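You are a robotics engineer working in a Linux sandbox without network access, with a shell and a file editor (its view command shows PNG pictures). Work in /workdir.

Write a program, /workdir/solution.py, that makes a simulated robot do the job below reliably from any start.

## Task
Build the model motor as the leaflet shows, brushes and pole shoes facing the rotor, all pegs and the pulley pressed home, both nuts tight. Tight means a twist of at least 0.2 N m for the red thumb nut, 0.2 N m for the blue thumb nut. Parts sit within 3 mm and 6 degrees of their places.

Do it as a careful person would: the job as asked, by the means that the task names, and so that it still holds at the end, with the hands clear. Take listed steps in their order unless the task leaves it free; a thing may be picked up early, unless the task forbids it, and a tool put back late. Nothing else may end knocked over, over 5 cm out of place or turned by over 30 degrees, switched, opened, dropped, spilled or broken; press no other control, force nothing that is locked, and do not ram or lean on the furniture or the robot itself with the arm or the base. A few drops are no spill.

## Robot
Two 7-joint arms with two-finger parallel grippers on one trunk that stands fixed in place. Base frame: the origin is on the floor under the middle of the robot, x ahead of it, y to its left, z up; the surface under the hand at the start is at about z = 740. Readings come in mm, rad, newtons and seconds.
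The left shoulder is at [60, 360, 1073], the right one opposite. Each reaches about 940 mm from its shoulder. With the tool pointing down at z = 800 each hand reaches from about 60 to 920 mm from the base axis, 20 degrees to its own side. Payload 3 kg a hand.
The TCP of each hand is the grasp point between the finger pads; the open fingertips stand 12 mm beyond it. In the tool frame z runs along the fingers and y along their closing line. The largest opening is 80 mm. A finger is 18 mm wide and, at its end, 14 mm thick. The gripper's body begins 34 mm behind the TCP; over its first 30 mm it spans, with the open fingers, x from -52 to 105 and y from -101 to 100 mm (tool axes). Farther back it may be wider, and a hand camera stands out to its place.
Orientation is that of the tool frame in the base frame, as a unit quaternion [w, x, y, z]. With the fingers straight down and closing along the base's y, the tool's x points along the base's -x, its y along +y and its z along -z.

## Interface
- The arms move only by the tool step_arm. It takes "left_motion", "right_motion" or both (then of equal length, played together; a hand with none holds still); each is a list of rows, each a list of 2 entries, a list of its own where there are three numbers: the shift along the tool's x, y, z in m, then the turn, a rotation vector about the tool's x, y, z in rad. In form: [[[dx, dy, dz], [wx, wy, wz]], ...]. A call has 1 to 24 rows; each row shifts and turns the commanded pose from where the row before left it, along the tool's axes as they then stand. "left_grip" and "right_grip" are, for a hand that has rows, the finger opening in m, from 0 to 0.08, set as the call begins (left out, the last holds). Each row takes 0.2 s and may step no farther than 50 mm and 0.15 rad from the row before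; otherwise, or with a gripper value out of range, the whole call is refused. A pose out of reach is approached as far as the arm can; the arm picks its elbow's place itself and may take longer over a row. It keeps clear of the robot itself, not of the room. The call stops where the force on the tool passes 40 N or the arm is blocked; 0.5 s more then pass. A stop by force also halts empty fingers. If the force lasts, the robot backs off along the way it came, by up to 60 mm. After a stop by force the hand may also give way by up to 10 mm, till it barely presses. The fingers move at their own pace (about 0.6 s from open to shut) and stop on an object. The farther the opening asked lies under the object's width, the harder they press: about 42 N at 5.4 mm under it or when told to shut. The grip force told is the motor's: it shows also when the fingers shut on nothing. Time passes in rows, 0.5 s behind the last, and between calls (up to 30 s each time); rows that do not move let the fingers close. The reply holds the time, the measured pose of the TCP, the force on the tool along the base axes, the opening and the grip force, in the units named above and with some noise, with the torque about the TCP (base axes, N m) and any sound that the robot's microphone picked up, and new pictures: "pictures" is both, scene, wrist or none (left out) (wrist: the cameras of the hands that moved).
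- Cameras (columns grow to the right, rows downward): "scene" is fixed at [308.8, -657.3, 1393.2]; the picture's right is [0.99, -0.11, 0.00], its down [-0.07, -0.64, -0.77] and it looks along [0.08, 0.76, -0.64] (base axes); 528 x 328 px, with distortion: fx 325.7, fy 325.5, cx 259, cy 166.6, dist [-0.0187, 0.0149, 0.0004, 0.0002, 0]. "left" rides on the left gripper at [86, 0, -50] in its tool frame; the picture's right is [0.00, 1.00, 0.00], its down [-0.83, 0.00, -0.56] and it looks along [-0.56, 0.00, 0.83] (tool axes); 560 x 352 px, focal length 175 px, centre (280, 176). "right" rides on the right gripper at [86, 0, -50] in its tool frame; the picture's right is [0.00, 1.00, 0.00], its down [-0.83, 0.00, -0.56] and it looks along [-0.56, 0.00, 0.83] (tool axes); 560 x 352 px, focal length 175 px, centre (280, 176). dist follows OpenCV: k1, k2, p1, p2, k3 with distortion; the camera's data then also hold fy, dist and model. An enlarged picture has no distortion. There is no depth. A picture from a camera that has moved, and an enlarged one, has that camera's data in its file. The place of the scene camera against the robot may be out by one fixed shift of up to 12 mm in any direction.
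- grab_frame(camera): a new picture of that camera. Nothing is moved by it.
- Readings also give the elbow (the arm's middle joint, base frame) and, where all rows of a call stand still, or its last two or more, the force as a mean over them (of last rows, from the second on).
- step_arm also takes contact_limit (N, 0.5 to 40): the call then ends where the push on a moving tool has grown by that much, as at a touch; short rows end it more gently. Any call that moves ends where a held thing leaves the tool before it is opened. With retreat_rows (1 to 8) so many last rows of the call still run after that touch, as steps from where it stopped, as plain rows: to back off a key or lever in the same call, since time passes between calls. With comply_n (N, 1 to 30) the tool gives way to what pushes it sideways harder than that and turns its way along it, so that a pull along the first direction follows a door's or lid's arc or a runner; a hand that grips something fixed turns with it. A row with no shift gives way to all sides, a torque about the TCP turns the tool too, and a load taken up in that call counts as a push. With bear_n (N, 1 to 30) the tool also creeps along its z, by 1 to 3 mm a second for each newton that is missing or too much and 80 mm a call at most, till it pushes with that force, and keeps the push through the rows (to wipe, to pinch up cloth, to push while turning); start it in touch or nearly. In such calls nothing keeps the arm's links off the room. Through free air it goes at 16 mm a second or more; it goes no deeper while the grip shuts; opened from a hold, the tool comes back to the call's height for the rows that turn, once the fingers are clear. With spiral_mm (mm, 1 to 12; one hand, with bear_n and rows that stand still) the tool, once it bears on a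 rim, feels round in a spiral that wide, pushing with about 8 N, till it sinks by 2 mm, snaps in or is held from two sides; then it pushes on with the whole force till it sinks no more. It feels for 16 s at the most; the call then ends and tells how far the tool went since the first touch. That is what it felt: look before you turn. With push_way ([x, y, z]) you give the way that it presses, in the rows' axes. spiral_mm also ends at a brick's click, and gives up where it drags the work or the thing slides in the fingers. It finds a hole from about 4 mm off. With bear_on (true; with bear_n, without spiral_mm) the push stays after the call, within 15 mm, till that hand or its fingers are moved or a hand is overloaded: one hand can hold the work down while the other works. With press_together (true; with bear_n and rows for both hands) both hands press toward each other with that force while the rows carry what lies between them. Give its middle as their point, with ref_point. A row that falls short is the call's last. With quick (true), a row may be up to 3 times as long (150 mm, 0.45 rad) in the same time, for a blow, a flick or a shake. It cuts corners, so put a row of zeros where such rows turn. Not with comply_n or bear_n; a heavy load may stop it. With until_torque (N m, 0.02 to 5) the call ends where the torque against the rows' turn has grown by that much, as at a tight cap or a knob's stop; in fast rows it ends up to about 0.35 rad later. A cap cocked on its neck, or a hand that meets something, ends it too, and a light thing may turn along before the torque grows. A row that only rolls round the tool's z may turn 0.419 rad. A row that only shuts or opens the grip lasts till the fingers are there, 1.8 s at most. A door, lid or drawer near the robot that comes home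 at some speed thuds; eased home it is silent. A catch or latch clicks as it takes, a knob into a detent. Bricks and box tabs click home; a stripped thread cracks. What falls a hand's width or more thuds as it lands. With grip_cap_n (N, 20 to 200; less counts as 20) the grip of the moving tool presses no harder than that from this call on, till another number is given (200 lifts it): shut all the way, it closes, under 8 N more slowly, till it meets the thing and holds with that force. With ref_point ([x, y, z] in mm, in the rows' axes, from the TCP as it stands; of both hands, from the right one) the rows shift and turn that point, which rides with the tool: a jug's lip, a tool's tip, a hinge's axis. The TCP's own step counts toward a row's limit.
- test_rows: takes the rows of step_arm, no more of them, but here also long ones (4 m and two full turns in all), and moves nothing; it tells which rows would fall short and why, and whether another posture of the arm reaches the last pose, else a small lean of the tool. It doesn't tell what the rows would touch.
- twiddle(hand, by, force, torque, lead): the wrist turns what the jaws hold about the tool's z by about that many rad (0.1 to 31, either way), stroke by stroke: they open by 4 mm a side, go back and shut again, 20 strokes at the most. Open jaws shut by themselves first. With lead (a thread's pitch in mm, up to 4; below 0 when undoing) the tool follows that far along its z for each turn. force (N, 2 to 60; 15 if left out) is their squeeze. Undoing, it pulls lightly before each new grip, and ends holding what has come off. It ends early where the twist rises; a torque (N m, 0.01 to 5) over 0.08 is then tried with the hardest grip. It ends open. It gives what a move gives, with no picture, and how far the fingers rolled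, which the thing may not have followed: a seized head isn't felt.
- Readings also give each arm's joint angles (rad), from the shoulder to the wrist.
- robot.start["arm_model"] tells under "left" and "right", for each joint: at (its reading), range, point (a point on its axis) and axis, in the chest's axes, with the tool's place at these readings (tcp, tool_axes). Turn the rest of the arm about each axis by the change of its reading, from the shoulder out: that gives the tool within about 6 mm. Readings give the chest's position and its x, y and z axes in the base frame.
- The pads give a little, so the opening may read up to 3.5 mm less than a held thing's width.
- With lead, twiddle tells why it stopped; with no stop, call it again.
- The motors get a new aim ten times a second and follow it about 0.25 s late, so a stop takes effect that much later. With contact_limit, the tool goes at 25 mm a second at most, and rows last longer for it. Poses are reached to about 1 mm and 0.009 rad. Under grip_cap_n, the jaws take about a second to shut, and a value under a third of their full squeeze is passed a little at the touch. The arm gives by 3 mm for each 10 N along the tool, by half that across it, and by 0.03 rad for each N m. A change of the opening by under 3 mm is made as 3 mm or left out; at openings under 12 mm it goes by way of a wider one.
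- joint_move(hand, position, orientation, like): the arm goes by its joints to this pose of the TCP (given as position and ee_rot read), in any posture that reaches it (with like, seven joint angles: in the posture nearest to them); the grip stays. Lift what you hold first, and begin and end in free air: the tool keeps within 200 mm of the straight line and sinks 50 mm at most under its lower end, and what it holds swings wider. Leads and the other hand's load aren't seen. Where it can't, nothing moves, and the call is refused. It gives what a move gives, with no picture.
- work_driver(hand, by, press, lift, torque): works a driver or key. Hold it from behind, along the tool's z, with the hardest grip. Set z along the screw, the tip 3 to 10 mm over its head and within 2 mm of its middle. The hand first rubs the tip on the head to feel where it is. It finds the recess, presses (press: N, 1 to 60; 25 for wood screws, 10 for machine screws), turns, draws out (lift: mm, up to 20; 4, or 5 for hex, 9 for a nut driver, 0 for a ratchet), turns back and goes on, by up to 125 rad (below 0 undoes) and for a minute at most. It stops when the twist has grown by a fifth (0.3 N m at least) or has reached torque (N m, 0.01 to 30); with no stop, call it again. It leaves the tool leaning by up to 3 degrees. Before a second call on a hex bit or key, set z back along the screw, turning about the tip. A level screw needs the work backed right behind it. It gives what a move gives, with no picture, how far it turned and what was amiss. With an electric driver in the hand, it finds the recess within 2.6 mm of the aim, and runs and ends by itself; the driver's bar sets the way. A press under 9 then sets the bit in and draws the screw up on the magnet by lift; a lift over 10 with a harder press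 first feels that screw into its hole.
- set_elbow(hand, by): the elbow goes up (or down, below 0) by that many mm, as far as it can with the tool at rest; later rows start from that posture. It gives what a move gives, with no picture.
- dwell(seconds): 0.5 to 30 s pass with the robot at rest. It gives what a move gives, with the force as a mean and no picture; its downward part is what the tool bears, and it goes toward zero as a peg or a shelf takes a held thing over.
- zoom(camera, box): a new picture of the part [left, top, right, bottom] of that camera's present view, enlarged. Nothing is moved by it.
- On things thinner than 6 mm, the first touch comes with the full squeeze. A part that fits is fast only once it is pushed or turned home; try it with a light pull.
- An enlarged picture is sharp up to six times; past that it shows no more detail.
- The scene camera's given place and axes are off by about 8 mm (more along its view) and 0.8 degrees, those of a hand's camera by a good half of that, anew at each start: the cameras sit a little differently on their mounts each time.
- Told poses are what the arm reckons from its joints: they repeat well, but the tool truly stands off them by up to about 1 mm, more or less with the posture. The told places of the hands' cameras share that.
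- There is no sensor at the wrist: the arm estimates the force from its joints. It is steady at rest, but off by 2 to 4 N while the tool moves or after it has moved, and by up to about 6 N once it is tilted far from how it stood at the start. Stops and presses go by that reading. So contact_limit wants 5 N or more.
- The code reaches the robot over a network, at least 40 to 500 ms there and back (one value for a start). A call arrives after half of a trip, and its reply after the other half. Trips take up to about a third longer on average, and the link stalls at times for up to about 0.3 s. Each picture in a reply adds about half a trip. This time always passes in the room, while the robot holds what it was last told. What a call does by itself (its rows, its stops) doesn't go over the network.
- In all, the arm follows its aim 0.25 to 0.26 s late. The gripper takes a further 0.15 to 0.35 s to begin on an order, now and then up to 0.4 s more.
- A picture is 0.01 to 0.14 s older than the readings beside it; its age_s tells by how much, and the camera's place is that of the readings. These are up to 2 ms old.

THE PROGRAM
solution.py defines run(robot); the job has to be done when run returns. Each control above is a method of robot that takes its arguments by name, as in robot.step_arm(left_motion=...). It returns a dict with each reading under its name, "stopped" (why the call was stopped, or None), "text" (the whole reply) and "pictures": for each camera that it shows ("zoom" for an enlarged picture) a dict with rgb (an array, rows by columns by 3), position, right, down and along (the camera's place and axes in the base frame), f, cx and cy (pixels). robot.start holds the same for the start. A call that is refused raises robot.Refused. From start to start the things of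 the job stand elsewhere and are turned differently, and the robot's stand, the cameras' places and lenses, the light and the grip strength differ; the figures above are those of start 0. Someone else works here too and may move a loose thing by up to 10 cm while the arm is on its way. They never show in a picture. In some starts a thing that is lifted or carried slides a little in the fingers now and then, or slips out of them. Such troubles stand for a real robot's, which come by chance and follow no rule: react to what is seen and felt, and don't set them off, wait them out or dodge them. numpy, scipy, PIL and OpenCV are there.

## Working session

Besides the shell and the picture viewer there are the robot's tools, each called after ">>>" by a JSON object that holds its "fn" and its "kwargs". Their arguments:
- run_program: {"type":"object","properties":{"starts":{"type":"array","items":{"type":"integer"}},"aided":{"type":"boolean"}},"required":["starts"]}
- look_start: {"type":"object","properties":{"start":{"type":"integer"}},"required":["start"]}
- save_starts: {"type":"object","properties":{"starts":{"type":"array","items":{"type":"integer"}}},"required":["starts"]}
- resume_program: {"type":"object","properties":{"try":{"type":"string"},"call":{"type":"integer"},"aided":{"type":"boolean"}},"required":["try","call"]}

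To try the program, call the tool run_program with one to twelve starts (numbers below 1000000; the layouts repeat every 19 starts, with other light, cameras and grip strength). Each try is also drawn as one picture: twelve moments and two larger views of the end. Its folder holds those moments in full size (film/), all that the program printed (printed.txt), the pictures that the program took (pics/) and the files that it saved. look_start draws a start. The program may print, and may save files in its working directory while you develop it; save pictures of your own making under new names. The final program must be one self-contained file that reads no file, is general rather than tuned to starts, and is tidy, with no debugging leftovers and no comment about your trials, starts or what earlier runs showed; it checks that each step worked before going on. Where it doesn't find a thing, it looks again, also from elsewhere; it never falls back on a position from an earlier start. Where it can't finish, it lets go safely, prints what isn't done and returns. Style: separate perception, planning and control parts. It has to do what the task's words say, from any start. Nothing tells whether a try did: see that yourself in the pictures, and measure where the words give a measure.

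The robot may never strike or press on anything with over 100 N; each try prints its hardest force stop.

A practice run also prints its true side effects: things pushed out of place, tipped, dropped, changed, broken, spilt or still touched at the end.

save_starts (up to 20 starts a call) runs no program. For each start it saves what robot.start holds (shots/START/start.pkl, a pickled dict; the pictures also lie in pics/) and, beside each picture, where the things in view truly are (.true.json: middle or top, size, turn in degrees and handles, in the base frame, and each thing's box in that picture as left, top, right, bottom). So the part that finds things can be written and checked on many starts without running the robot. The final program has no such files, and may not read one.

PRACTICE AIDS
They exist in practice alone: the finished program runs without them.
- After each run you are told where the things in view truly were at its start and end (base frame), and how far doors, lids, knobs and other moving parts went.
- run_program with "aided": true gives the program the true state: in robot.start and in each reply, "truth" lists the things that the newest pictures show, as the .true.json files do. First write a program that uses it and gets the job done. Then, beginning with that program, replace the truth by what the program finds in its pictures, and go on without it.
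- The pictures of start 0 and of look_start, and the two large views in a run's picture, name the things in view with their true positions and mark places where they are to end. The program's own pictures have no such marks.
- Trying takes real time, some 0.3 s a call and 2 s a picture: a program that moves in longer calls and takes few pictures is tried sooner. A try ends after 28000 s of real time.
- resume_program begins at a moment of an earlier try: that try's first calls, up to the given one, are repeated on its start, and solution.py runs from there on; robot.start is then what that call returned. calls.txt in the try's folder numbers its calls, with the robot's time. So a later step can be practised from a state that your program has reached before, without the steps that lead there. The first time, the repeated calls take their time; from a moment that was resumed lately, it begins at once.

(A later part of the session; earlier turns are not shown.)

```bash
cd /workdir/runs; grep -n '^==' 039_start61/log.txt | tr '\n' ';'; echo; W=260 ../dev/lg 039_start61 '== 13' '== end'
```

```text
70:== surveyed call 92;133:== 0 black post call 167;207:== 1 white post call 270;250:== 2 rotor call 319;277:== 3 black cap call 350;345:== 4 white cap call 425;452:== 5 pulley call 541;525:== 6 yellow brush holder call 626;573:== 7 green brush holder call 680;629:== 8 red pole shoe call 741;671:== 9 blue pole shoe call 789;714:== 10 first coil call 838;743:== 11 second coil call 871;770:== 12 bridge call 902;824:== 13 red nut call 966;875:== 14 blue nut call 1019;970:== end 1127 354.275453954;
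== 13 red nut call 966
  picking red nut 1s r w25.5 tcp[ 0. -0. 12.] tilt0 str0.4 at[275. -90. 753.]
 967 1360.5 join l  [626.3 273.8 968.2] F [ 0.6 -2.5  0.2] w 31.6 
 968 1363.2 join l  [ 450.5  639.4 1009.7] F [1.9 0.2 0.8] w 31.6 
 969 1365.3 join r  [ 477.6 -301.7  930.6] F [ 0.9 -1.   1.2] w 31.6 
 970 1367.3 join r  [274.6 -90.4 867.1] F [ 1.1  0.5 -1.1] w 31.6 
 971 1368.8 step r right_grip=0.034 [274.9 -90.2 838.2] F [ 0.6 -0.5  1.9] w 34.6 
  look 973 True sup 0.80/90 [ 0.4  0.2 -0. ][-0.   0.1  0. ]
 974 1371.2 step r  [274.6 -89.6 792.4] F [ 0.9 -0.9  0.4] w 34.6 
  look 976 True sup 0.71/87 [-0.5  0.1 -0.2][0.  0.2 0.1]
 977 1374.9 step r contact_limi=7.0 [274.6 -90.8 753.4] F [1.  1.  1.2] w 34.6 
 978 1375.9 step r right_grip=0.0 [274.6 -90.8 753.5] F [1.  1.  1.4] w 25.1 
 979 1377.2 step r contact_limi=16 [275.4 -90.6 765.6] F [ 0.6  0.9 -0.2] w 25.1 
 980 1378.6 step r  [274.6 -91.3 798.3] F [ 0.6  0.5 -1.1] w 25.1 
  load 982 slid=False sup 0.78/62 [-0.   0.   0.1][-0.  0. -0.]
  placing red nut 0s r w25.5 tcp[ 0. -0. 14.] tilt0 str0.0 at[ 418. -159.  870.]
 983 1380.9 step r  [275.4 -90.5 828.1] F [ 0.9 -0.9 -0.7] w 25.1 
 984 1382.3 join r  [ 418.  -159.2  924.6] F [0.4 1.3 0.5] w 24.9 
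  load 986 slid=False sup 0.77/62 [-0. -0.  0.][-0.   0.1 -0. ]
  motor 987 True sup 0.58/909 [ 0.5 -0.  -0.1][ 0.1  0.2 -0.2] [ 450.63 -149.82  761.66]
 988 1386.7 step r contact_limi=7.0 [ 417.1 -159.7  885.3] F [-0.3  0.5  0.5] w 24.9 
  load 990 slid=False sup 0.81/62 [-0.  -0.   0.1][-0.   0.2  0. ]
  motor 991 True sup 0.60/830 [ 0.  0. -0.][-0.  0.  0.] [ 450.6  -149.82  761.64]
 992 1390.9 step r contact_limi=6.0 [ 418.  -160.2  877.8] F [-0.1  1.1  0.8] w 24.9 row 8: TOUCH
 993 1392.1 step r bear_n=5 push_way=[0.008, -0.004, 1.0] [ 417.8 -160.3  875.5] F [-0.4  2.2  1. ] w 24.9 
 994 1454.7 twid r by=31 force=15 torque=0.35 lead=1.0 [ 416.9 -159.4  874.1] F [ 0.2 -0.9  0.4] w 39.8  fingers rolled: 16.93 strokes: 6
 995 1456.3 step r contact_limi=7.0 [ 417.8 -159.5  868.5] F [-0.7  0.   1. ] w 39.8 
 996 1457.4 step r right_grip=0.0 [ 417.8 -159.5  868.6] F [-0.6 -0.3  0.6] w 24.5 
 997 1458.2 step r  [ 417.8 -159.5  868.6] F [-1.1 -1.   3.6] w 24.5 
 998 1459.0 step r  [ 417.8 -159.5  868.5] F [-2.1 -0.5  4.5] w 24.5 
 999 1459.8 step r  [ 417.7 -159.5  868.5] F [-1.  -0.3  3. ] w 24.5 
 1000 1460.9 step r right_grip=0.034 [ 417.6 -159.4  868.4] F [-1.2  0.1  1.7] w 34.4 
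 1001 1461.7 step r  [ 417.5 -159.4  868.4] F [-0.8 -0.1  0.5] w 34.5 
 1002 1462.5 step r  [ 417.7 -159.3  868.5] F [-0.6  0.   0.1] w 34.5 
 1003 1463.2 step r  [ 417.6 -159.3  868.5] F [-0.6  0.2  0.6] w 34.5 
  twist 0.06 [-0.23 -0.12  0.3 ]
 1004 1464.0 step r  [ 417.6 -159.4  870.3] F [-0.6  0.3 -0.9] w 34.5 
 1005 1513.4 twid r by=31 force=15 torque=0.35 lead=0.01 [ 416.9 -159.2  868.5] F [ 0.1 -2.   0.7] w 38.7 the twist at the wrist rose to the torque asked for fingers rolled: 9.128 strokes: 5
 1006 1514.2 step r contact_limi=7.0 [ 417.5 -159.8  868.5] F [-0.3 -1.6  1. ] w 38.7 
 1007 1515.3 step r right_grip=0.0 [ 417.5 -159.1  868.3] F [-0.7  1.   1.2] w 24.6 
 1008 1516.1 step r  [ 417.4 -159.   868.3] F [-2.2  1.8  1.3] w 24.6 
 1009 1516.9 step r  [ 417.3 -157.9  868.4] F [0.2 3.9 0.2] w 24.8 
 1010 1517.7 step r  [ 417.1 -157.6  868.5] F [-2.9  5.5 -0.1] w 24.8 
 1011 1519.2 step r right_grip=0.034 [ 417.2 -157.6  868.5] F [-0.7 -0.4  0.2] w 33.8 
 1012 1520.0 step r  [ 417.2 -157.5  868.5] F [-0.7 -0.4  0.3] w 33.8 
 1013 1520.8 step r  [ 417.2 -157.5  868.5] F [-0.7 -0.4  0.2] w 33.8 
 1014 1521.6 step r  [ 417.2 -157.5  868.5] F [-0.7 -0.4  0.2] w 33.8 
  twist 0.59 [-0.05 -0.05  0.06]
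 1015 1522.4 step r right_grip=0.034 [ 417.2 -157.5  868.5] F [-0.7 -0.4  0.2] w 33.8 
 1016 1523.9 step r  [ 417.7 -159.5  908.2] F [ 0.2 -1.2 -1. ] w 33.8 
  seat 1019 proud=1.97 sup 0.33 0.55 base [ 0.1  0.  -0.1][ 0.  0. -0.] felt [-2.4 -0.5 -1.1]
== 14 blue nut call 1019
  picking blue nut 1s r w25.5 tcp[-0.  0. 12.] tilt0 str0.0 at[ 619. -354.  753.]
 1020 1527.5 step r  [ 417.5 -159.5  938.3] F [-0.4  0.4 -0.5] w 33.8 
 1021 1529.7 join r  [ 618.9 -354.4  837.4] F [-0.8  1.2  1.1] w 33.8 
 1022 1530.5 step r right_grip=0.034 [ 618.9 -354.3  837.6] F [-0.9  1.1  1. ] w 33.8 
  look 1024 True sup 0.73/90 [-0.1  0.3 -0.1][ 0.   0.  -0.2]
 1025 1532.9 step r  [ 618.9 -354.   792. ] F [-1.2 -1.1  0.4] w 33.8 
  look 1027 True sup 0.70/87 [ 0.1 -0.1 -0.1][0.  0.1 0.4]
 1028 1536.7 step r contact_limi=7.0 [ 618.7 -354.2  753.8] F [-0.4  0.8  0.4] w 33.8 
 1029 1537.9 step r right_grip=0.0 [ 618.6 -354.3  753.7] F [-0.4  0.8  0.4] w 25.1 
 1030 1539.3 step r contact_limi=16 [ 618.3 -354.2  766.1] F [ 0.9  0.2 -2.2] w 25.1 
 1031 1540.7 step r  [ 618.7 -354.2  798.4] F [-1.   0.7 -1.7] w 25.1 
  load 1033 slid=False sup 0.76/62 [-0.  -0.   0.1][-0.  0. -0.]
  placing blue nut 0s r w25.5 tcp[-0.  0. 14.] tilt0 str0.0 at[ 483. -160.  869.]
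 1034 1542.9 step r  [ 619.  -354.7  828.9] F [-0.6 -0.8 -0.2] w 25.1 
 1035 1544.6 join r  [ 483.  -160.1  924.6] F [ 0.6 -0.6 -0.3] w 25.1 
  load 1037 slid=False sup 0.79/62 [ 0.  -0.   0.1][ 0.   0.1 -0. ]
  motor 1038 True sup 0.46/414 [-0.2 -0.1  0.4][-0.  -0.1  0.1] [ 450.45 -149.88  761.89]
 1039 1549.9 step r contact_limi=7.0 [ 483.5 -159.7  885.3] F [ 0.3 -0.8  0.9] w 25.1 
  load 1041 slid=False sup 0.79/62 [-0.1 -0.  -0. ][-0.   0.2 -0. ]
  motor 1042 True sup 0.45/379 [ 0.  -0.1 -0. ][ 0. -0. -0.] [ 450.43 -149.93  761.82]
 1043 1555.1 step r contact_limi=6.0 [ 483.3 -159.7  879.3] F [0.3 0.4 1.3] w 25.1 row 8: TOUCH
 1044 1556.3 step r bear_n=5 push_way=[0.001, 0.002, 1.0] [ 483.5 -159.6  879.3] F [-0.6  0.1  5.4] w 25.1 
 1045 1576.9 twid r by=31 force=15 torque=0.35 lead=1.0 [ 483.7 -159.8  875.7] F [-1.   0.7  0.2] w 5.0 the grip shut on nothing fingers rolled: 1.047 strokes: 1
 1046 1578.2 step r contact_limi=7.0 [ 484.  -159.7  875.6] F [-0.8  0.8  0.2] w 4.8 row 3: TOUCH
!! the blue nut has slipped out of the right hand
 1047 1579.3 step r  [ 484.  -160.1  906.5] F [-0.2 -0.2 -1.6] w 0.0 row 2: the held thing left the tool; the commanded pose is now the measured one
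!! the right arm was stopped on its way
 1049 1583.9 join r  [ 521.3  -69.4 1002. ] F [ 0.6 -0.8  1.2] w 0.0 
 1056 1587.2 join r  [ 571.4 -249.5 1002.9] F [1.7 0.2 0.9] w 0.0 
  find blue nut 0.93 (array([535., -27., 747.]), array([-0., -0.,  1.]))
  picking blue nut 2s l w25.5 tcp[-0. -0. 12.] tilt0 str0.0 at[535. -27. 753.]
 1063 1593.4 join r  [ 449.6 -639.9 1009.8] F [ 0.3  0.8 -0.4] w 0.0 
 1064 1595.9 join l  [615.8 343.3 937.8] F [ 1.7 -1.2  1.6] w 31.6 
 1065 1597.7 join l  [533.9 -27.2 837.5] F [ 1.6 -0.3  2.5] w 31.6 
 1066 1599.7 step l left_grip=0.034 [535.1 -27.2 837.3] F [0.9 0.3 1.6] w 34.6 
  look 1068 True sup 0.76/91 [-0.4  0.6 -0.1][ 0.1 -0.1  0.1]
 1069 1602.1 step l  [534.2 -26.8 792.6] F [ 1.6 -2.4  3. ] w 34.6 
  look 1071 True sup 0.76/89 [-0.  -0.  -0.2][ 0.1 -0.1  0.1]
 1072 1605.7 step l contact_limi=7.0 [534.  -26.7 753.5] F [ 0.9 -1.3  2.4] w 34.6 
 1073 1607.0 step l left_grip=0.0 [534.2 -26.8 753.9] F [ 1.1 -1.9  1.5] w 24.5 
 1074 1608.5 step l contact_limi=16 [533.9 -26.5 765.7] F [ 1.7 -0.6 -0.1] w 24.5 
 1075 1609.9 step l  [534.  -26.4 798. ] F [ 0.9 -1.2 -0.8] w 24.5 
  load 1077 slid=False sup 0.76/59 [ 0.1 -0.   0.2][-0.   0.3  0. ]
  placing blue nut 0s l w25.5 tcp[-0. -0. 14.] tilt1 str0.0 at[ 484. -160.  870.]
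 1078 1612.3 step l  [534.1 -26.5 828.5] F [ 2.1  0.  -0.9] w 24.5 
 1079 1614.6 join l  [ 484.1 -159.7  925.7] F [0.9 0.1 0.1] w 24.5 
  load 1081 slid=False sup 0.80/59 [-0.  -0.1  0.1][-0.   0.2  0. ]
  motor 1082 True sup 0.56/915 [-0.4 -0.5  0.3][ 0.1 -0.1  0.1] [ 450.32 -149.73  761.89]
 1083 1618.7 step l contact_limi=7.0 [ 483.6 -159.7  884.6] F [ 0.  -1.7  2.4] w 24.5 
  load 1085 slid=False sup 0.80/59 [-0.1 -0.1  0. ][ 0.   0.1 -0. ]
  motor 1086 True sup 0.54/780 [-0.1  0.1 -0.2][ 0. -0. -0.] [ 450.5  -149.59  761.71]
 1087 1623.0 step l contact_limi=6.0 [ 483.7 -159.1  876. ] F [-0.1 -0.4  3.1] w 24.5 row 8: TOUCH
 1088 1624.2 step l bear_n=5 push_way=[0.012, -0.0, 1.0] [ 483.7 -159.   876. ] F [ 0.1 -0.4  5.9] w 24.5 
 1089 1688.9 twid l by=31 force=15 torque=0.35 lead=1.0 [ 483.7 -158.7  874. ] F [ 1.5 -1.6  1.8] w 38.8  fingers rolled: 17.279 strokes: 7
 1090 1690.3 step l contact_limi=7.0 [ 483.  -159.5  868.8] F [ 2.7 -1.6  1.5] w 38.8 
 1091 1691.5 step l left_grip=0.0 [ 483.1 -159.6  869. ] F [ 3.2 -1.7  1.6] w 24.5 
 1092 1692.3 step l  [ 483.1 -159.6  869. ] F [ 2.2 -1.   1. ] w 24.5 
 1093 1693.0 step l  [ 483.1 -159.6  869. ] F [ 1.4 -1.3  1.4] w 24.5 
 1094 1693.8 step l  [ 483.1 -159.6  869. ] F [ 0.9 -2.   2.2] w 24.5 
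 1095 1694.8 step l left_grip=0.034 [ 483.  -159.6  868.9] F [ 0.9 -1.8  2.4] w 34.5 
 1096 1695.6 step l  [ 483.1 -159.6  869. ] F [ 1.  -1.9  2.2] w 34.5 
 1097 1696.4 step l  [ 483.1 -159.6  868.9] F [ 1.2 -1.9  2.2] w 34.5 
 1098 1697.1 step l  [ 483.1 -159.6  868.9] F [ 1.  -1.8  2.2] w 34.5 
  twist 0.07 [0.38 0.25 0.04]
 1099 1697.9 step l  [ 483.1 -159.5  870.8] F [ 2.  -1.   1.8] w 34.5 
 1100 1760.6 twid l by=31 force=15 torque=0.35 lead=0.01 [ 483.2 -158.5  868.9] F [ 0.8 -1.1  1.4] w 38.9  fingers rolled: 15.533 strokes: 6
 1101 1761.4 step l contact_limi=7.0 [ 483.  -159.7  869.1] F [ 1.1 -0.4  1.9] w 38.9 
 1102 1762.5 step l left_grip=0.0 [ 483.1 -159.8  869.1] F [ 1.6 -0.6  1.6] w 24.6 
 1103 1763.3 step l  [ 483.1 -159.8  869.1] F [ 0.3 -0.9  0.9] w 24.6 
 1104 1764.1 step l  [ 483.1 -159.8  869.1] F [ 1.4 -0.9  0.8] w 24.6 
 1105 1764.9 step l  [ 483.1 -159.8  869.1] F [ 1.1 -0.8  1.5] w 24.6 
 1106 1765.8 step l left_grip=0.034 [ 483.1 -159.8  869. ] F [ 1.  -0.8  0.9] w 34.6 
 1107 1766.6 step l  [ 483.1 -159.8  869.1] F [ 0.9 -0.8  1.1] w 34.6 
 1108 1767.4 step l  [ 483.1 -159.8  869.1] F [ 0.9 -0.7  1.1] w 34.6 
 1109 1768.2 step l  [ 483.1 -159.8  869.1] F [ 0.8 -0.7  1. ] w 34.6 
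  twist -0.03 [0.24 0.14 0.22]
 1110 1769.0 step l  [ 483.1 -159.9  871.4] F [ 1.1 -1.8  0.5] w 34.6 
 1111 1813.0 twid l by=31 force=15 torque=0.35 lead=0.01 [ 482.9 -159.6  871.4] F [ 0.6 -0.6  1.3] w 38.6 the twist at the wrist rose to the torque asked for fingers rolled: 4.817 strokes: 5
 1112 1814.0 step l contact_limi=7.0 [ 483.  -159.7  868.4] F [ 0.7 -1.3  2.2] w 38.6 
 1113 1815.2 step l left_grip=0.0 [ 482.9 -159.8  868.3] F [ 1.  -1.5  2.2] w 24.6 
 1114 1815.9 step l  [ 483.  -159.6  868.3] F [ 0.9 -1.7  2.5] w 24.6 
 1115 1816.7 step l  [ 483.  -159.6  868.3] F [ 1.  -2.9  2.5] w 24.6 
 1116 1817.5 step l  [ 483.  -159.6  868.3] F [ 1.1 -1.8  2.2] w 24.6 
 1117 1818.5 step l left_grip=0.034 [ 483.  -159.6  868.3] F [ 1.4 -1.1  1.7] w 34.6 
 1118 1819.2 step l  [ 483.  -159.6  868.3] F [ 1.2 -1.2  1.7] w 34.6 
 1119 1820.0 step l  [ 483.  -159.6  868.3] F [ 1.1 -1.1  1.6] w 34.6 
 1120 1820.8 step l  [ 483.  -159.6  868.3] F [ 1.2 -1.2  1.7] w 34.6 
  twist 0.34 [0.13 0.16 0.24]
 1121 1821.6 step l left_grip=0.034 [ 483.  -159.6  868.3] F [ 1.1 -1.   1.8] w 34.6 
 1122 1823.2 step l  [ 482.8 -159.4  908.5] F [ 0.6 -2.1  0.3] w 34.6 
  seat 1125 proud=0.14 sup 0.76 0.56 base [ 0.  -0.3  0.1][ 0.  -0.   0.1] felt [-0.1 -0.4 -1.9]
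 1126 1826.7 join l  [633.7 281.1 959.7] F [ 1.9 -3.   2.3] w 34.6 
 1127 1828.5 join l  [ 449.3  640.2 1010.4] F [ 0.1 -0.9  1. ] w 34.6 
!! the motor is built
```

```bash
cd /workdir && cat src/j_fitter.py
```

```text
# ======================================================================================
# Control: picking parts up, passing them on and bringing them home
# ======================================================================================

TOUCH = 7.0
HOVER = 6.0
PITCH = 1.0
TIGHTENING = 0.35
TIGHT = 0.23


class Fitter:
    """The skills that handle one part."""

    def __init__(self, scene, mover, lookout):
        self.scene, self.mover, self.planner, self.lookout = scene, mover, mover.planner, lookout

    def close_on(self, arm, part, grasp):
        """Shuts the jaws and checks by their width that they have the part."""
        arm.set_opening(0)
        if not -4.5 < arm.width - grasp.width < 1.5:
            arm.set_opening(max(grasp.opening, arm.width + JAW_PLAY))
            arm.glide(arm.aim @ shift(z=-45), stride=15)
            return False
        tool = inverse(part.frame) @ arm.tool
        tool = tool @ shift(y=(inverse(tool) @ grasp.tool)[1, 3])
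        arm.load = Load(part, Grasp(tool, grasp.width, grasp.contact, grasp.cost), arm.width)
        return True

    def let_go(self, arm, back=45.0):
        opening, arm.load = arm.load.grasp.opening, None
        arm.set_opening(opening)
        arm.glide(arm.aim @ shift(z=-15), arm.aim @ shift(z=-back), stride=12)

    @staticmethod
    def lose_sight_of(thing, why):
        thing.forget()
        return Trouble(f"the {thing.name} {why}")

    def approach(self, part, stop, opening):
        """Brings a hand to 40 mm short of a grasp, looking at the part twice on the way."""
        arm, views, in_part = self.mover.take_turn(stop.side), [], inverse(part.frame) @ stop.tool
        self.mover.travel(arm, stop.tool @ shift(z=-85), stop.joints, opening)
        if not self.lookout.close_look(arm, part, views):
            raise self.lose_sight_of(part, "is not where it was seen")
        self.mover.expect_free(arm, arm.glide(part.frame @ in_part @ shift(z=-40), stride=20))
        if not self.lookout.close_look(arm, part, views):
            raise self.lose_sight_of(part, "has moved")
        return arm

    @staticmethod
    def reach_in(arm, tool, opening=None):
        """Feels its way to a grasp; draws back and gives False if something is in the way."""
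        start = arm.aim
        arm.glide(tool @ shift(z=-16), tool, stride=5, opening=opening, contact_limit=TOUCH)
        if gap(arm.tool, tool)[0] > 3:
            arm.glide(start, stride=15)
            return False
        return True

    def grip(self, part, stop):
        grasp, skew = stop.grasp, inverse(part.frame) @ stop.frame
        arm = self.approach(part, stop, grasp.opening + gap(skew, np.eye(4))[1] / 4)
        part.frame = part.frame @ skew
        tool = part.frame @ grasp.tool
        tool = shift(z=max(TABLE + 1.2 - lowest_points(hand_boxes(grasp.opening), tool).min(), 0)) @ tool
        if not self.reach_in(arm, tool) or not self.close_on(arm, part, grasp):
            self.planner.shun(arm.side, tool)
            raise self.lose_sight_of(part, "could not be gripped as planned")
        return arm

    def pick(self, part, stop):
        arm = self.grip(part, stop)
        start = arm.aim
        if arm.glide(shift(z=12) @ start, stride=4, contact_limit=16)["stopped"]:
            arm.glide(start, stride=4, contact_limit=16)
            self.let_go(arm)
            raise self.lose_sight_of(part, "is caught on something")
        self.mover.expect_free(arm, arm.glide(shift(z=45) @ start, stride=10))
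        self.lookout.check_load(arm)
        return arm

    def drag(self, part, stop, end):
        """Slides a part over the table under the fingertips."""
        change = end @ inverse(stop.tool)
        arm = self.approach(part, stop, stop.grasp.width)
        tool = part.frame @ stop.grasp.tool
        arm.glide(shift(z=8) @ tool, shift(z=-4) @ tool, stride=4, contact_limit=TOUCH)
        arm.bear(-UP, 10, 2)
        arm.glide(change @ arm.aim, stride=6, bear_n=10)
        arm.glide(shift(z=50) @ arm.aim, stride=15)
        part.frame = change @ part.frame
        if not self.lookout.close_look(arm, part, []):
            part.forget()

    def hand_over(self, giver, giving, taking):
        part, taker, grasp, views = giver.load.part, giver.other, taking.grasp, []
        self.mover.travel(giver, giving.tool, giving.joints)
        if self.lookout.check_load(giver):
            return giver
        self.mover.travel(taker, part.frame @ grasp.tool @ shift(z=-70), taking.joints, grasp.opening)
        offset = np.eye(4)
        for back in (35, 0):
            held = part.frame
            part.frame = offset @ held
            if not self.lookout.close_look(taker, part, views, (1.5, 1.5, 1.5, 0.7, 0.7, 0.7)):
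                taker.glide(taker.aim @ shift(z=-40), stride=20)
                raise Trouble(f"the {taker.side} hand does not see the {part.name}")
            seen, offset = part.frame, part.frame @ inverse(held)
            taker.glide(seen @ grasp.tool @ shift(z=-back), stride=5, contact_limit=TOUCH)
        part.frame = seen
        if gap(taker.tool, seen @ grasp.tool)[0] > 3:
            taker.glide(taker.aim @ shift(z=-60), stride=15)
            raise Trouble(f"the {taker.side} hand could not reach the {part.name}")
        if not self.close_on(taker, part, grasp):
            raise Trouble(f"the {taker.side} hand did not grip the {part.name}")
        self.let_go(giver, 60)
        self.lookout.check_load(taker)
        return taker

    def lay_down(self, arm, righted=False):
        """Lays the held part on a free spot."""
        part = arm.load.part
        stop = self.planner.laying(part, arm.side, arm.load.grasp, righted)
        if stop is None:
            raise Trouble(f"there is no place for the {part.name}")
        self.mover.take_turn(arm.side)
        self.mover.travel(arm, shift(z=70) @ stop.tool, stop.joints)
        self.set_down(arm, stop.tool)
        if not self.lookout.close_look(arm, part, []):
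            part.forget()

    def set_down(self, arm, tool=None):
        """Lowers the held part till it touches, at the tool pose or else straight below, and lets go."""
        tool = shift(z=TABLE - arm.load.part.corners[:, 2].min()) @ arm.aim if tool is None else tool
        if not arm.glide(shift(z=15) @ tool, stride=5, contact_limit=TOUCH)["stopped"]:
            arm.glide(shift(z=-3) @ tool, stride=2.5, contact_limit=TOUCH)
        self.let_go(arm)

    @contextlib.contextmanager
    def braced_for(self, part):
        """Has the other hand hold the motor while a part is pushed on sideways."""
        if not part.goes_on_sideways:
            yield
            return
        stop, post = self.planner.bracing(), self.scene.parts[0]
        arm = self.mover.arms[stop.side]
        self.mover.travel(arm, stop.tool @ shift(z=-50), stop.joints, stop.grasp.opening)
        if not self.lookout.check_motor(arm, post, []) or not self.reach_in(arm, self.planner.bracing().tool):
            raise Trouble("the motor cannot be held")
        try:
            arm.set_opening(0)
            if abs(arm.width - stop.grasp.width) > 4:
                raise Trouble("the motor was not gripped")
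            yield
        finally:
            arm.set_opening(stop.grasp.opening + 6)
            arm.glide(arm.aim @ shift(z=-60), stride=15)

    def bring_home(self, arm, stop):
        """Brings the held part onto its seat and lets go. False if things have shifted and it needs a new plan."""
        part, scene, views = arm.load.part, self.scene, []
        twin = inverse(scene.seat_of(part)) @ stop.frame

        def tool_at(out):
            return scene.seat_of(part) @ pose(-out * part.way) @ twin @ arm.load.grasp.tool

        def all_in_place():
            if self.lookout.check_load(arm):
                return False
            if self.lookout.check_motor(arm, part, views):
                return True
            arm.glide(shift(z=40) @ arm.aim, stride=15)
            raise Displaced("the motor is not where it was seen")

        hover, part.fast = part.travel + HOVER, False
        self.mover.take_turn(arm.side)
        self.mover.travel(arm, shift(z=40) @ tool_at(hover), stop.joints)
        if not all_in_place():
            return False
        with self.braced_for(part):
            arm.glide(shift(z=38) @ tool_at(hover), tool_at(hover), stride=5, contact_limit=TOUCH)
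            if not all_in_place():
                return False
            if part.fit == "screwed":
                arm.glide(tool_at(hover - 2), tool_at(part.travel - 4), stride=1.5, contact_limit=TOUCH - 1)
            else:
                self.enter(arm, tool_at(hover - 2), tool_at(0))
            if not part.fast:
                self.finish(arm, tool_at(0))
            self.let_go(arm, 40)
        return True

    def enter(self, arm, start, home):
        """Starts a part into its seat, feeling round for it if it stands on the rim."""
        part = arm.load.part
        way = self.scene.seat_of(part)[:3, :3] @ part.way
        pressed = part.fit == "pressed"

        def on_the_rim():
            entered = part.travel - (home[:3, 3] - arm.tool[:3, 3]) @ way
            return not part.fast and entered < (4.2 if part.goes_on_sideways else 3.0)

        arm.glide(start, pose((7 - part.travel) * way) @ home, stride=2, contact_limit=14 if pressed else TOUCH)
        if on_the_rim():
            arm.bear(way, 15 if pressed else 8, spiral_mm=2 if part.goes_on_sideways else 4)
        if on_the_rim() and not arm.glide(start, stride=2, contact_limit=TOUCH + 2)["stopped"]:
            arm.glide(shift(z=30) @ start, stride=6)
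            raise Trouble(f"the {part.name} does not go in")

    def finish(self, arm, home):
        """Takes a part that has entered the rest of the way, as its fit asks."""
        part = arm.load.part
        way = self.scene.seat_of(part)[:3, :3] @ part.way
        home = pose(((home[:3, 3] - arm.aim[:3, 3]) @ way) * way) @ arm.aim
        if part.fit == "loose":
            arm.glide(pose(3 * way) @ home, stride=2.5, contact_limit=TOUCH + 2)
        elif part.fit == "pressed":
            self.press(arm, home, way)
        else:
            self.screw(arm, home, way)

    @staticmethod
    def press(arm, home, way):
        """Presses ever harder till the part snaps home; the arm's own spring turns overshoot into force."""
        part = arm.load.part
        for overshoot, stride in ((7, 1.5), (11, 1.5), (15, 1.5), (17, 4), (20, 6)):
            arm.glide(pose(overshoot * way) @ home, stride=stride)
            if part.fast:
                break
        else:
            part.presses += 1
            part.fast = part.presses >= 3
        arm.glide(pose(((arm.tool[:3, 3] - home[:3, 3]) @ way) * way) @ home, stride=3)

    def screw(self, arm, home, way):
        """Runs a nut down its stud till it bears the twist."""
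        part = arm.load.part
        arm.bear(way, 5)
        for lead in (PITCH, 0.01, 0.01, 0.01, 0.01):
            reply = arm.call("twiddle", hand=arm.side, by=31, force=15, torque=TIGHTENING, lead=lead)
            arm.aim = arm.tool
            arm.glide(pose(home[:3, 3] + 1.5 * way, arm.tool[:3, :3]), stride=1.5, contact_limit=TOUCH)
            part.fast = self.twist_borne(arm, way) > (TIGHT if "twist" in reply["text"] else TIGHT + 0.08)
            if part.fast:
                return
            arm.glide(pose(home[:3, 3] - way, arm.tool[:3, :3]))

    @staticmethod
    def twist_borne(arm, way):
        """Grips a nut hard, turns it a little further, lets go, and gives the twist with which it resisted."""
        def twist_after(degrees):
            arm.glide(arm.aim @ turn("z", degrees))
            return -arm.moment @ way

        arm.set_opening(0)
        loaded = [twist_after(degrees) for degrees in (3, 2, 2)]
        arm.set_opening(arm.load.grasp.opening)
        return np.median(loaded) - np.mean([twist_after(0) for _ in range(3)])

    def finish_again(self, part):
        """Takes hold of a part that is not yet home on its seat, and finishes it."""
        out = self.scene.standing_out(part)
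        part.frame = self.scene.seat_of(part) @ pose(-out * part.way)
        stop = self.planner.regripping(part)
        if stop is None:
            raise Trouble(f"no hand can get at the {part.name}")
        arm = self.grip(part, stop)
        with self.braced_for(part):
            self.finish(arm, self.scene.seat_of(part) @ stop.grasp.tool)
            self.let_go(arm, 40)
        return arm
```

```bash
cd /workdir/runs && ls 039_start61 | tr '\n' ' ' | tail -c 900; cat ../dev/tl.py; sed -n 1,288p ../src/b_kit.py
```

```text
 v0820_load.jpg v0825_load.jpg v0826_motor.jpg v0829_load.jpg v0830_motor.jpg v0838_seat.jpg v0845_look.jpg v0848_look.jpg v0854_load.jpg v0859_load.jpg v0860_motor.jpg v0863_load.jpg v0864_motor.jpg v0871_seat.jpg v0876_look.jpg v0879_look.jpg v0885_load.jpg v0890_load.jpg v0891_motor.jpg v0894_load.jpg v0895_motor.jpg v0902_seat.jpg v0908_look.jpg v0911_look.jpg v0917_load.jpg v0922_load.jpg v0923_motor.jpg v0926_load.jpg v0927_motor.jpg v0934_seat.jpg v0940_look.jpg v0943_look.jpg v0951_seat.jpg v0955_look.jpg v0958_look.jpg v0966_seat.jpg v0973_look.jpg v0976_look.jpg v0982_load.jpg v0986_load.jpg v0987_motor.jpg v0990_load.jpg v0991_motor.jpg v1019_seat.jpg v1024_look.jpg v1027_look.jpg v1033_load.jpg v1037_load.jpg v1038_motor.jpg v1041_load.jpg v1042_motor.jpg v1068_look.jpg v1071_look.jpg v1077_load.jpg v1081_load.jpg v1082_motor.jpg v1085_load.jpg v1086_motor.jpg v1125_seat.jpg import cv2, numpy as np, sys
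names=sys.argv[2:]
ims=[cv2.imread(f'/workdir/runs/{sys.argv[1]}/{n}') for n in names]
print([i.shape for i in ims])
ims=[cv2.resize(i,(700,440)) for i in ims]
while len(ims)%2: ims.append(np.zeros_like(ims[0]))
cv2.imwrite('/workdir/tmp/a.png', np.vstack([np.hstack(ims[i:i+2]) for i in range(0,len(ims),2)]))


# ======================================================================================
# The kit. Every part is described as it stands in the finished motor: z up, x along the
# rotor towards the pulley, the origin in the middle of the face that it sits on.
# ======================================================================================

TABLE = 740.0
BASE_HEIGHT = 22.0
AXIS_HEIGHT = 35.9
HOLDER_HEIGHT = 20.0
LEAFLET_PANEL = 100.5
ALONG_X = turn("y", 90)


def peg(x, y, length):
    return lathe([(2, 0), (2, 1.6 - length), (0.8, -length)], "metal", shift(x, y), sides=12)


def post_shape(colour):
    solids = [box((-7, 7), (-24, 24), (0, 27), colour), box((-7, 7), (-8.3, 8.3), (27, 31.3), "brass")]
    strokes = [(np.array([x, y, 27.0]), np.array([x, 8.3 * np.sign(y), 27]), unit([x, 0, 0]))
               for x in (-7, 7) for y in (-24, 24)]
    cheek = [(4.5, 31.3), (8.3, 31.3), (8.3, 41), (6.6, 41), (4.5, 38.4)]
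    for side in (-1, 1):
        solids += [box((-7, 7), (8.3 * side, 24 * side), (27, 41), colour), peg(0, 15 * side, 14),
                   Solid([(x, y * side, z) for x in (-7, 7) for y, z in cheek], "brass")]
        strokes += circle(np.array([0, 15 * side, 41]), 4.0)
    return Shape(solids, strokes)


def cap_shape(colour):
    return Shape([box((-6.7, 6.7), (-23.7, 23.7), (0.3, 14.7), colour), peg(0, -15, 10), peg(0, 15, 10)])


def brush_shape(colour):
    return Shape([box((-6.75, 6.75), (-12.75, 12.75), (0.25, 47.75), colour), peg(0, -7, 14), peg(0, 7, 14),
                  box((-4, 4), (13, 19), (32, 40), "brass"), box((-3, 3), (19, 23.3), (33, 39), "black")])


def shoe_shape(colour):
    lip = [[(11, 38), (11, 56), (13.5, 56), (13.5, 46)], [(13.5, 46), (13.5, 56), (19, 56), (19, 53.5)]]
    solids = [box((-18, 18), (-11, 11), (0, 56), colour), peg(-9.5, 0, 14), peg(9.5, 0, 14),
              lathe([(7.9, 56), (7.9, 82.5), (6.5, 84)], "iron"),
              lathe([(2.8, 84), (2.8, 102), (2, 103)], "metal", sides=12)]
    solids += [Solid([(x, y, z) for x in (-18, 18) for y, z in piece], colour, outline=False) for piece in lip]
    rim = [(11, 38), (13.5, 46), (19, 53.5), (19, 56), (11, 56)]
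    strokes = [(np.array([x, *a]), np.array([x, *b]), unit([x, 0, 0])) for x in (-18, 18) for a, b in zip(rim, rim[1:])]
    strokes += [(np.array([-18, 19, 56.0]), np.array([18, 19, 56.0]), facing) for facing in (UP, unit([0, 1, -0.5]))]
    return Shape(solids, strokes)


def rotor_shape():
    def drum(profile, colour):
        return lathe(profile, colour, ALONG_X)

    return Shape([drum([(20, -10), (20, 30)], "iron"), drum([(3, -87), (4, -86), (4, 85), (3, 86)], "metal"),
                  drum([(7, -66), (7, -61)], "brass"), drum([(7, 45), (7, 50)], "brass"),
                  drum([(8.8, -50), (8.8, -26)], "copper"),
                  drum([(12, -18), (16.3, -15.3), (18, -13), (18, -10)], "copper"),
                  drum([(18, 30), (18, 33), (16.3, 35.3), (12, 38)], "copper")])


def pulley_shape():
    profiles = [[(17, -8), (17, -6), (13, -2)], [(13, -2), (13, 2)], [(13, 2), (17, 6), (17, 8)]]
    return Shape([lathe(profile, "orange", ALONG_X, sides=32) for profile in profiles],
                 circle(np.array([0, 0, -8.0]), 5.1, -1, ALONG_X))


def coil_shape():
    return Shape([lathe([(18.5, 0), (18.5, 2)], "black", sides=32), lathe([(17, 2), (17, 25)], "copper", sides=32),
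                  lathe([(18.5, 25), (18.5, 27)], "black", sides=32)],
                 circle(np.array([0, 0, 27.0]), 8.5) + circle(np.zeros(3), 8.5, -1))


def bridge_shape():
    holes = [circle(np.array([0, y, z]), 3.8, facing) for y in (-33, 33) for z, facing in ((10, 1), (0, -1))]
    return Shape([box((-12, 12), (-47, 47), (0, 10), "metal")], sum(holes, []))


def nut_shape(colour):
    return Shape([lathe([(12.7, 4), (12.7, 14)], colour, sides=32), lathe([(7, 0), (7, 4)], colour, sides=16)],
                 circle(np.array([0, 0, 14.0]), 3.1) + circle(np.zeros(3), 3.1, -1))


SOCKETS = [(x, y * side, 0.0) for x, y in ((-74, 15), (58, 15), (-38, 26), (-38, 40), (0.5, 33), (19.5, 33))
           for side in (-1, 1)]


# Changes of pose after which the base's outline or its markings look much the same from afar.
BASE_LOOK_ALIKES = [np.eye(4), turn("z", 180), shift(-16) @ turn("z", 180), shift(16) @ turn("z", 180), shift(14), shift(-14)]


def base_shape():
    strokes = [stroke for socket in SOCKETS for stroke in circle(np.array(socket), 2.6)]
    for x, y, half_x, half_y in ((-74, 0, 8.5, 25.5), (58, 0, 8.5, 25.5), (-38, -33, 9, 15), (-38, 33, 9, 15),
                                 (10, -33, 20, 13), (10, 33, 20, 13)):
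        strokes += rectangle((x, y, 0), half_x, half_y) + rectangle((x, y, 0), half_x - 1.6, half_y - 1.6)
    return Shape([box((-95, 95), (-65, 65), (-BASE_HEIGHT, 0), "grey")], strokes, spacing=2.5)


def holder_shape():
    return Shape([box((-56, 56), (-70, 70), (0, HOLDER_HEIGHT), "wood")], spacing=2.5)


def leaflet_foot_shape():
    """The lowest row of the leaflet's pictures on its sloping stand; x points to the stand's back."""
    slope = turn("y", -60)
    lines = [((s, -201), (s, 201)) for s in (13.3, 100.4)] + [((6, -210), (6, 210))]
    lines += [((13.3, y), (100.4, y)) for y in (-210, *LEAFLET_PANEL * np.arange(-2, 3), 210)]
    strokes = [(carry(slope, (*a, 0)), carry(slope, (*b, 0)), slope[:3, 2]) for a, b in lines]
    strip = [(x, y, z) for x, z in ((3, 5.2), (52, 90), (52, 5.2)) for y in (-210, 210)]
    return Shape([Solid(strip, "white", outline=False)], strokes, spacing=4)


def leaflet_shape():
    return Shape([Solid([(x, y, z) for x, z in ((0, 0), (153, 265), (196, 0)) for y in (-210, 210)], "white")], spacing=4)


def rotor_rest_shape():
    """In the frame of the rotor that lies on it."""
    return Shape([box((-85, 90), (-22, 22), (-30, -24), "wood")]
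                 + [box((x - 5, x + 5), (side * 4.5, side * 13.5), (-24, 3), "wood") for x in (-74, 58) for side in (-1, 1)],
                 spacing=2.5)


def pulley_rest_shape():
    """In the frame of the pulley that stands on it."""
    return Shape([box((-24, 24), (-24, 24), (-22, -12), "wood")], spacing=2.5)


HALF_TURN = [np.eye(4), turn("z", 180)]


def round_about(axis, step=15):
    return [turn(axis, degrees) for degrees in range(0, 360, step)]


@dataclass(eq=False)
class Thing:
    """Something on the table, and where it is believed to be.

    rests: the ways it usually lies, as (its axis that points up, height of its lowest point).
    twins: the turns that leave it looking the same. last_seen: where it was before it went missing.
    headings: the range of degrees by which it may be turned on the table.
    """
    name: str
    shape: Shape
    rests: list
    twins: list
    frame: np.ndarray = None
    headings = (0, 360)
    last_seen = None
    mounted = False

    @property
    def body(self):
        return self.shape, self.frame

    @property
    def middle(self):
        return carry(self.frame, self.shape.middle)

    @property
    def corners(self):
        return carry(self.frame, self.shape.corners)

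    @property
    def cloud(self):
        return carry(self.frame, self.shape.cloud)

    def forget(self):
        if self.frame is not None:
            self.last_seen, self.frame = self.middle, None

    def rest_near(self, frame, distance, degrees):
        """A pose within these bounds of the given one in which it lies in a usual way, or None."""
        middle = carry(frame, self.shape.middle)
        for (up, lift), twin, level in itertools.product(self.rests, self.twins, (0, HOLDER_HEIGHT)):
            leaning = (frame @ twin)[:3, :3] @ up
            if leaning[2] > np.cos(np.radians(degrees)):
                resting = pose(middle, rotation_of(np.cross(leaning, UP))) @ pose(-middle) @ frame
                rise = TABLE + level + lift - carry(resting, self.shape.corners)[:, 2].min()
                if abs(rise) < distance:
                    return shift(z=rise) @ resting
        return None

    def lies_at_rest(self):
        return self.rest_near(self.frame, 1.5, 2.2) is not None


@dataclass(eq=False)
class Part(Thing):
    """A part of the motor.

    seat: its pose on the base. travel: how far it slides home along way, once it has entered.
    fit: "pressed", "loose" or "screwed". pinches: (point, closing axis, width) where jaws can hold it.
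    span: how far apart along y two fingertips can bear on it to turn it on the table.
    levers: the parts that may be lifted while it is pushed on.
    fast: whether it has snapped home or is screwed tight. presses: how often it has borne the hardest push.
    """
    seat: np.ndarray = None
    travel: float = 0.0
    fit: str = "pressed"
    pinches: list = field(default_factory=list)
    way: np.ndarray = field(default_factory=lambda: -Z)
    span: float = 0.0
    levers: list = field(default_factory=list)
    fast = False
    presses = 0

    @property
    def goes_on_sideways(self):
        return self.way[2] == 0

    @property
    def sits_firmly(self):
        return self.fit == "pressed" and not self.goes_on_sideways


def motor_parts():
    """The parts in the order of the leaflet."""
    flat = [(X, 0), (-X, 0)]

    def post(colour, x):
        pinches = [((0, 0, z), Y, 48) for z in (8, 15, 22, 29, 35)] + [((0, 0, 20.5), Z, 41)]
        pinches += [((0, y, z), X, 14) for y in (-15, 0, 15) for z in (9, 20)] + [((0, 15, 33), X, 14), ((0, -15, 33), X, 14)]
        return Part(f"{colour} post", post_shape(colour), flat[:1], HALF_TURN, None, shift(x), 14, "pressed", pinches)

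    def cap(colour, x):
        pinches = [((0, 0, 7.5), Y, 47.5), ((0, 0, 7.5), Z, 14.5)] + [((0, y, 7.5), X, 13.5) for y in (-14, 0, 14)]
        return Part(f"{colour} cap", cap_shape(colour), flat[:1], HALF_TURN, None, shift(x, 0, 41), 10, "pressed", pinches)

    def brush(colour, side):
        pinches = [((0, 0, z), Y, 25.5) for z in (8, 14, 20)] + [((0, 0, z), X, 13.5) for z in (10, 25, 40)]
        seat = shift(-38, 33 * side) @ turn("z", 90 + 90 * side)
        return Part(f"{colour} brush holder", brush_shape(colour), flat, [np.eye(4)], None, seat, 14, "pressed", pinches)

    def shoe(colour, side):
        pinches = [((0, 0, z), X, 36) for z in (10, 22, 34, 46)] + [((0, 0, z), Y, 22) for z in (12, 26)]
        pinches += [((0, 0, 72), turn("z", degrees)[:3, 0], 15.8) for degrees in (0, 45, 90, 135)]
        rests = [(Y, 0), (unit([0, -1, 0.145]), 0)]
        seat = shift(10, 33 * side) @ turn("z", 90 + 90 * side)
        return Part(f"{colour} pole shoe", shoe_shape(colour), rests, [np.eye(4)], None, seat, 14, "pressed", pinches)

    def coil(name, side):
        twins = [flip @ spin for flip in (np.eye(4), shift(z=27) @ turn("x", 180)) for spin in round_about("z")]
        pinches = [((0, 0, 13.5), Y, 37), ((0, 0, 13.5), Z, 27)]
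        return Part(name, coil_shape(), [(Z, 0)], twins, None, shift(10, 33 * side, 56), 28, "loose", pinches)

    def nut(colour, side):
        return Part(f"{colour} nut", nut_shape(colour), [(Z, 0)], round_about("z"), None, shift(10, 33 * side, 94),
                    9, "screwed", [((0, 0, z), Y, 25.5) for z in (9, 7.5)])

    rotor = Part("rotor", rotor_shape(), [(Z, 10), (Z, 0)], round_about("x"), None, shift(z=AXIS_HEIGHT), 10, "loose",
                 [((10, 0, 0), Y, 40)])
    caps = [cap("black", -74), cap("white", 58)]
    pulley = Part("pulley", pulley_shape(), [(Z, 5), *flat], round_about("x"), None, shift(82, 0, AXIS_HEIGHT), 12,
                  "pressed", [((0, 0, 0), Y, 34), ((0, 0, 5), X, 16)], -X, levers=caps)
    twins = [flip @ spin for flip in (np.eye(4), shift(z=10) @ turn("x", 180)) for spin in HALF_TURN]
    bridge = Part("bridge", bridge_shape(), [(Z, 0)], twins, None, shift(10, 0, 84), 19, "loose",
                  [((0, y, z), X, 24) for y in (0, -14, 14, -28, 28, -40, 40, -47, 47) for z in (3.5, 6.5)]
                  + [((0, 0, 5), Z, 10)], span=56)
    return [post("black", -74), post("white", 58), rotor, *caps, pulley,
            brush("yellow", -1), brush("green", 1), shoe("red", -1), shoe("blue", 1),
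            coil("first coil", 1), coil("second coil", -1), bridge, nut("red", -1), nut("blue", 1)]


# The hand as boxes (x, y and z ranges) in the tool frame: body, rear block, camera, its rod, wrist.
HAND_BODY = [(-20, 20, -101, 101, -48, -34), (-26, 26, -102, 102, -70, -48), (-32, 32, -102, 102, -150, -70),
             (-52, -20, -17, 17, -82, -45), (70, 108, -17, 17, -84, -46), (25, 75, -8, 8, -104, -66),
             (-46, 46, -46, 46, -215, -105)]
FINGER = [(-9, 9, 0, 15, -7, 12), (-10, 10, 9, 21, -16, -7), (-11, 11, 12, 27.5, -34, -16)]


def finger_boxes(opening):
    half = opening / 2
    return [(x0, x1, *sorted((side * (half + y0), side * (half + y1))), z0, z1)
            for side in (-1, 1) for x0, x1, y0, y1, z0, z1 in FINGER]


@functools.lru_cache(maxsize=None)
def hand_shape(opening, with_camera=True):
    """The hand at a whole-numbered opening; without the camera it is what that camera sees of it."""
    boxes = np.array(finger_boxes(opening) + (HAND_BODY if with_camera else HAND_BODY[:3]), float)
    if not with_camera:
        boxes += (-1, 1) * 3
    return Shape([box(*b.reshape(3, 2), "hand") for b in boxes], spacing=4)
```

```bash
cd /workdir/runs && python3 ../dev/tl.py 039_start61 v0991_motor.jpg v1019_seat.jpg v1042_motor.jpg v1125_seat.jpg; ls 039_start61 | grep -v '^v' | tr '\n' ' '; ls 039_start61/pics | tail -30 | tr '\n' ' '
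```

```text
[(352, 560, 3), (352, 560, 3), (352, 560, 3), (352, 560, 3)]
calls.txt ck0.pkl ck1.pkl ck10.pkl ck11.pkl ck12.pkl ck13.pkl ck14.pkl ck2.pkl ck3.pkl ck4.pkl ck5.pkl ck6.pkl ck7.pkl ck8.pkl ck9.pkl ck_end.pkl ck_s.pkl film film.png log.txt none113.pkl none147.pkl none350.pkl none425.pkl none448.pkl none468.pkl none554.pkl none92.pkl pics printed.txt solution.py 948_zoom.json 948_zoom.png 951_zoom.json 951_zoom.png 952_zoom.json 952_zoom.png 958_zoom.json 958_zoom.png 959_zoom.json 959_zoom.png 965_zoom.json 965_zoom.png 968_zoom.json 968_zoom.png 974_zoom.json 974_zoom.png 979_zoom.json 979_zoom.png 980_zoom.json 980_zoom.png 984_zoom.json 984_zoom.png 985_zoom.json 985_zoom.png 991_zoom.json 991_zoom.png 992_zoom.json 992_zoom.png 998_zoom.json 998_zoom.png 
```

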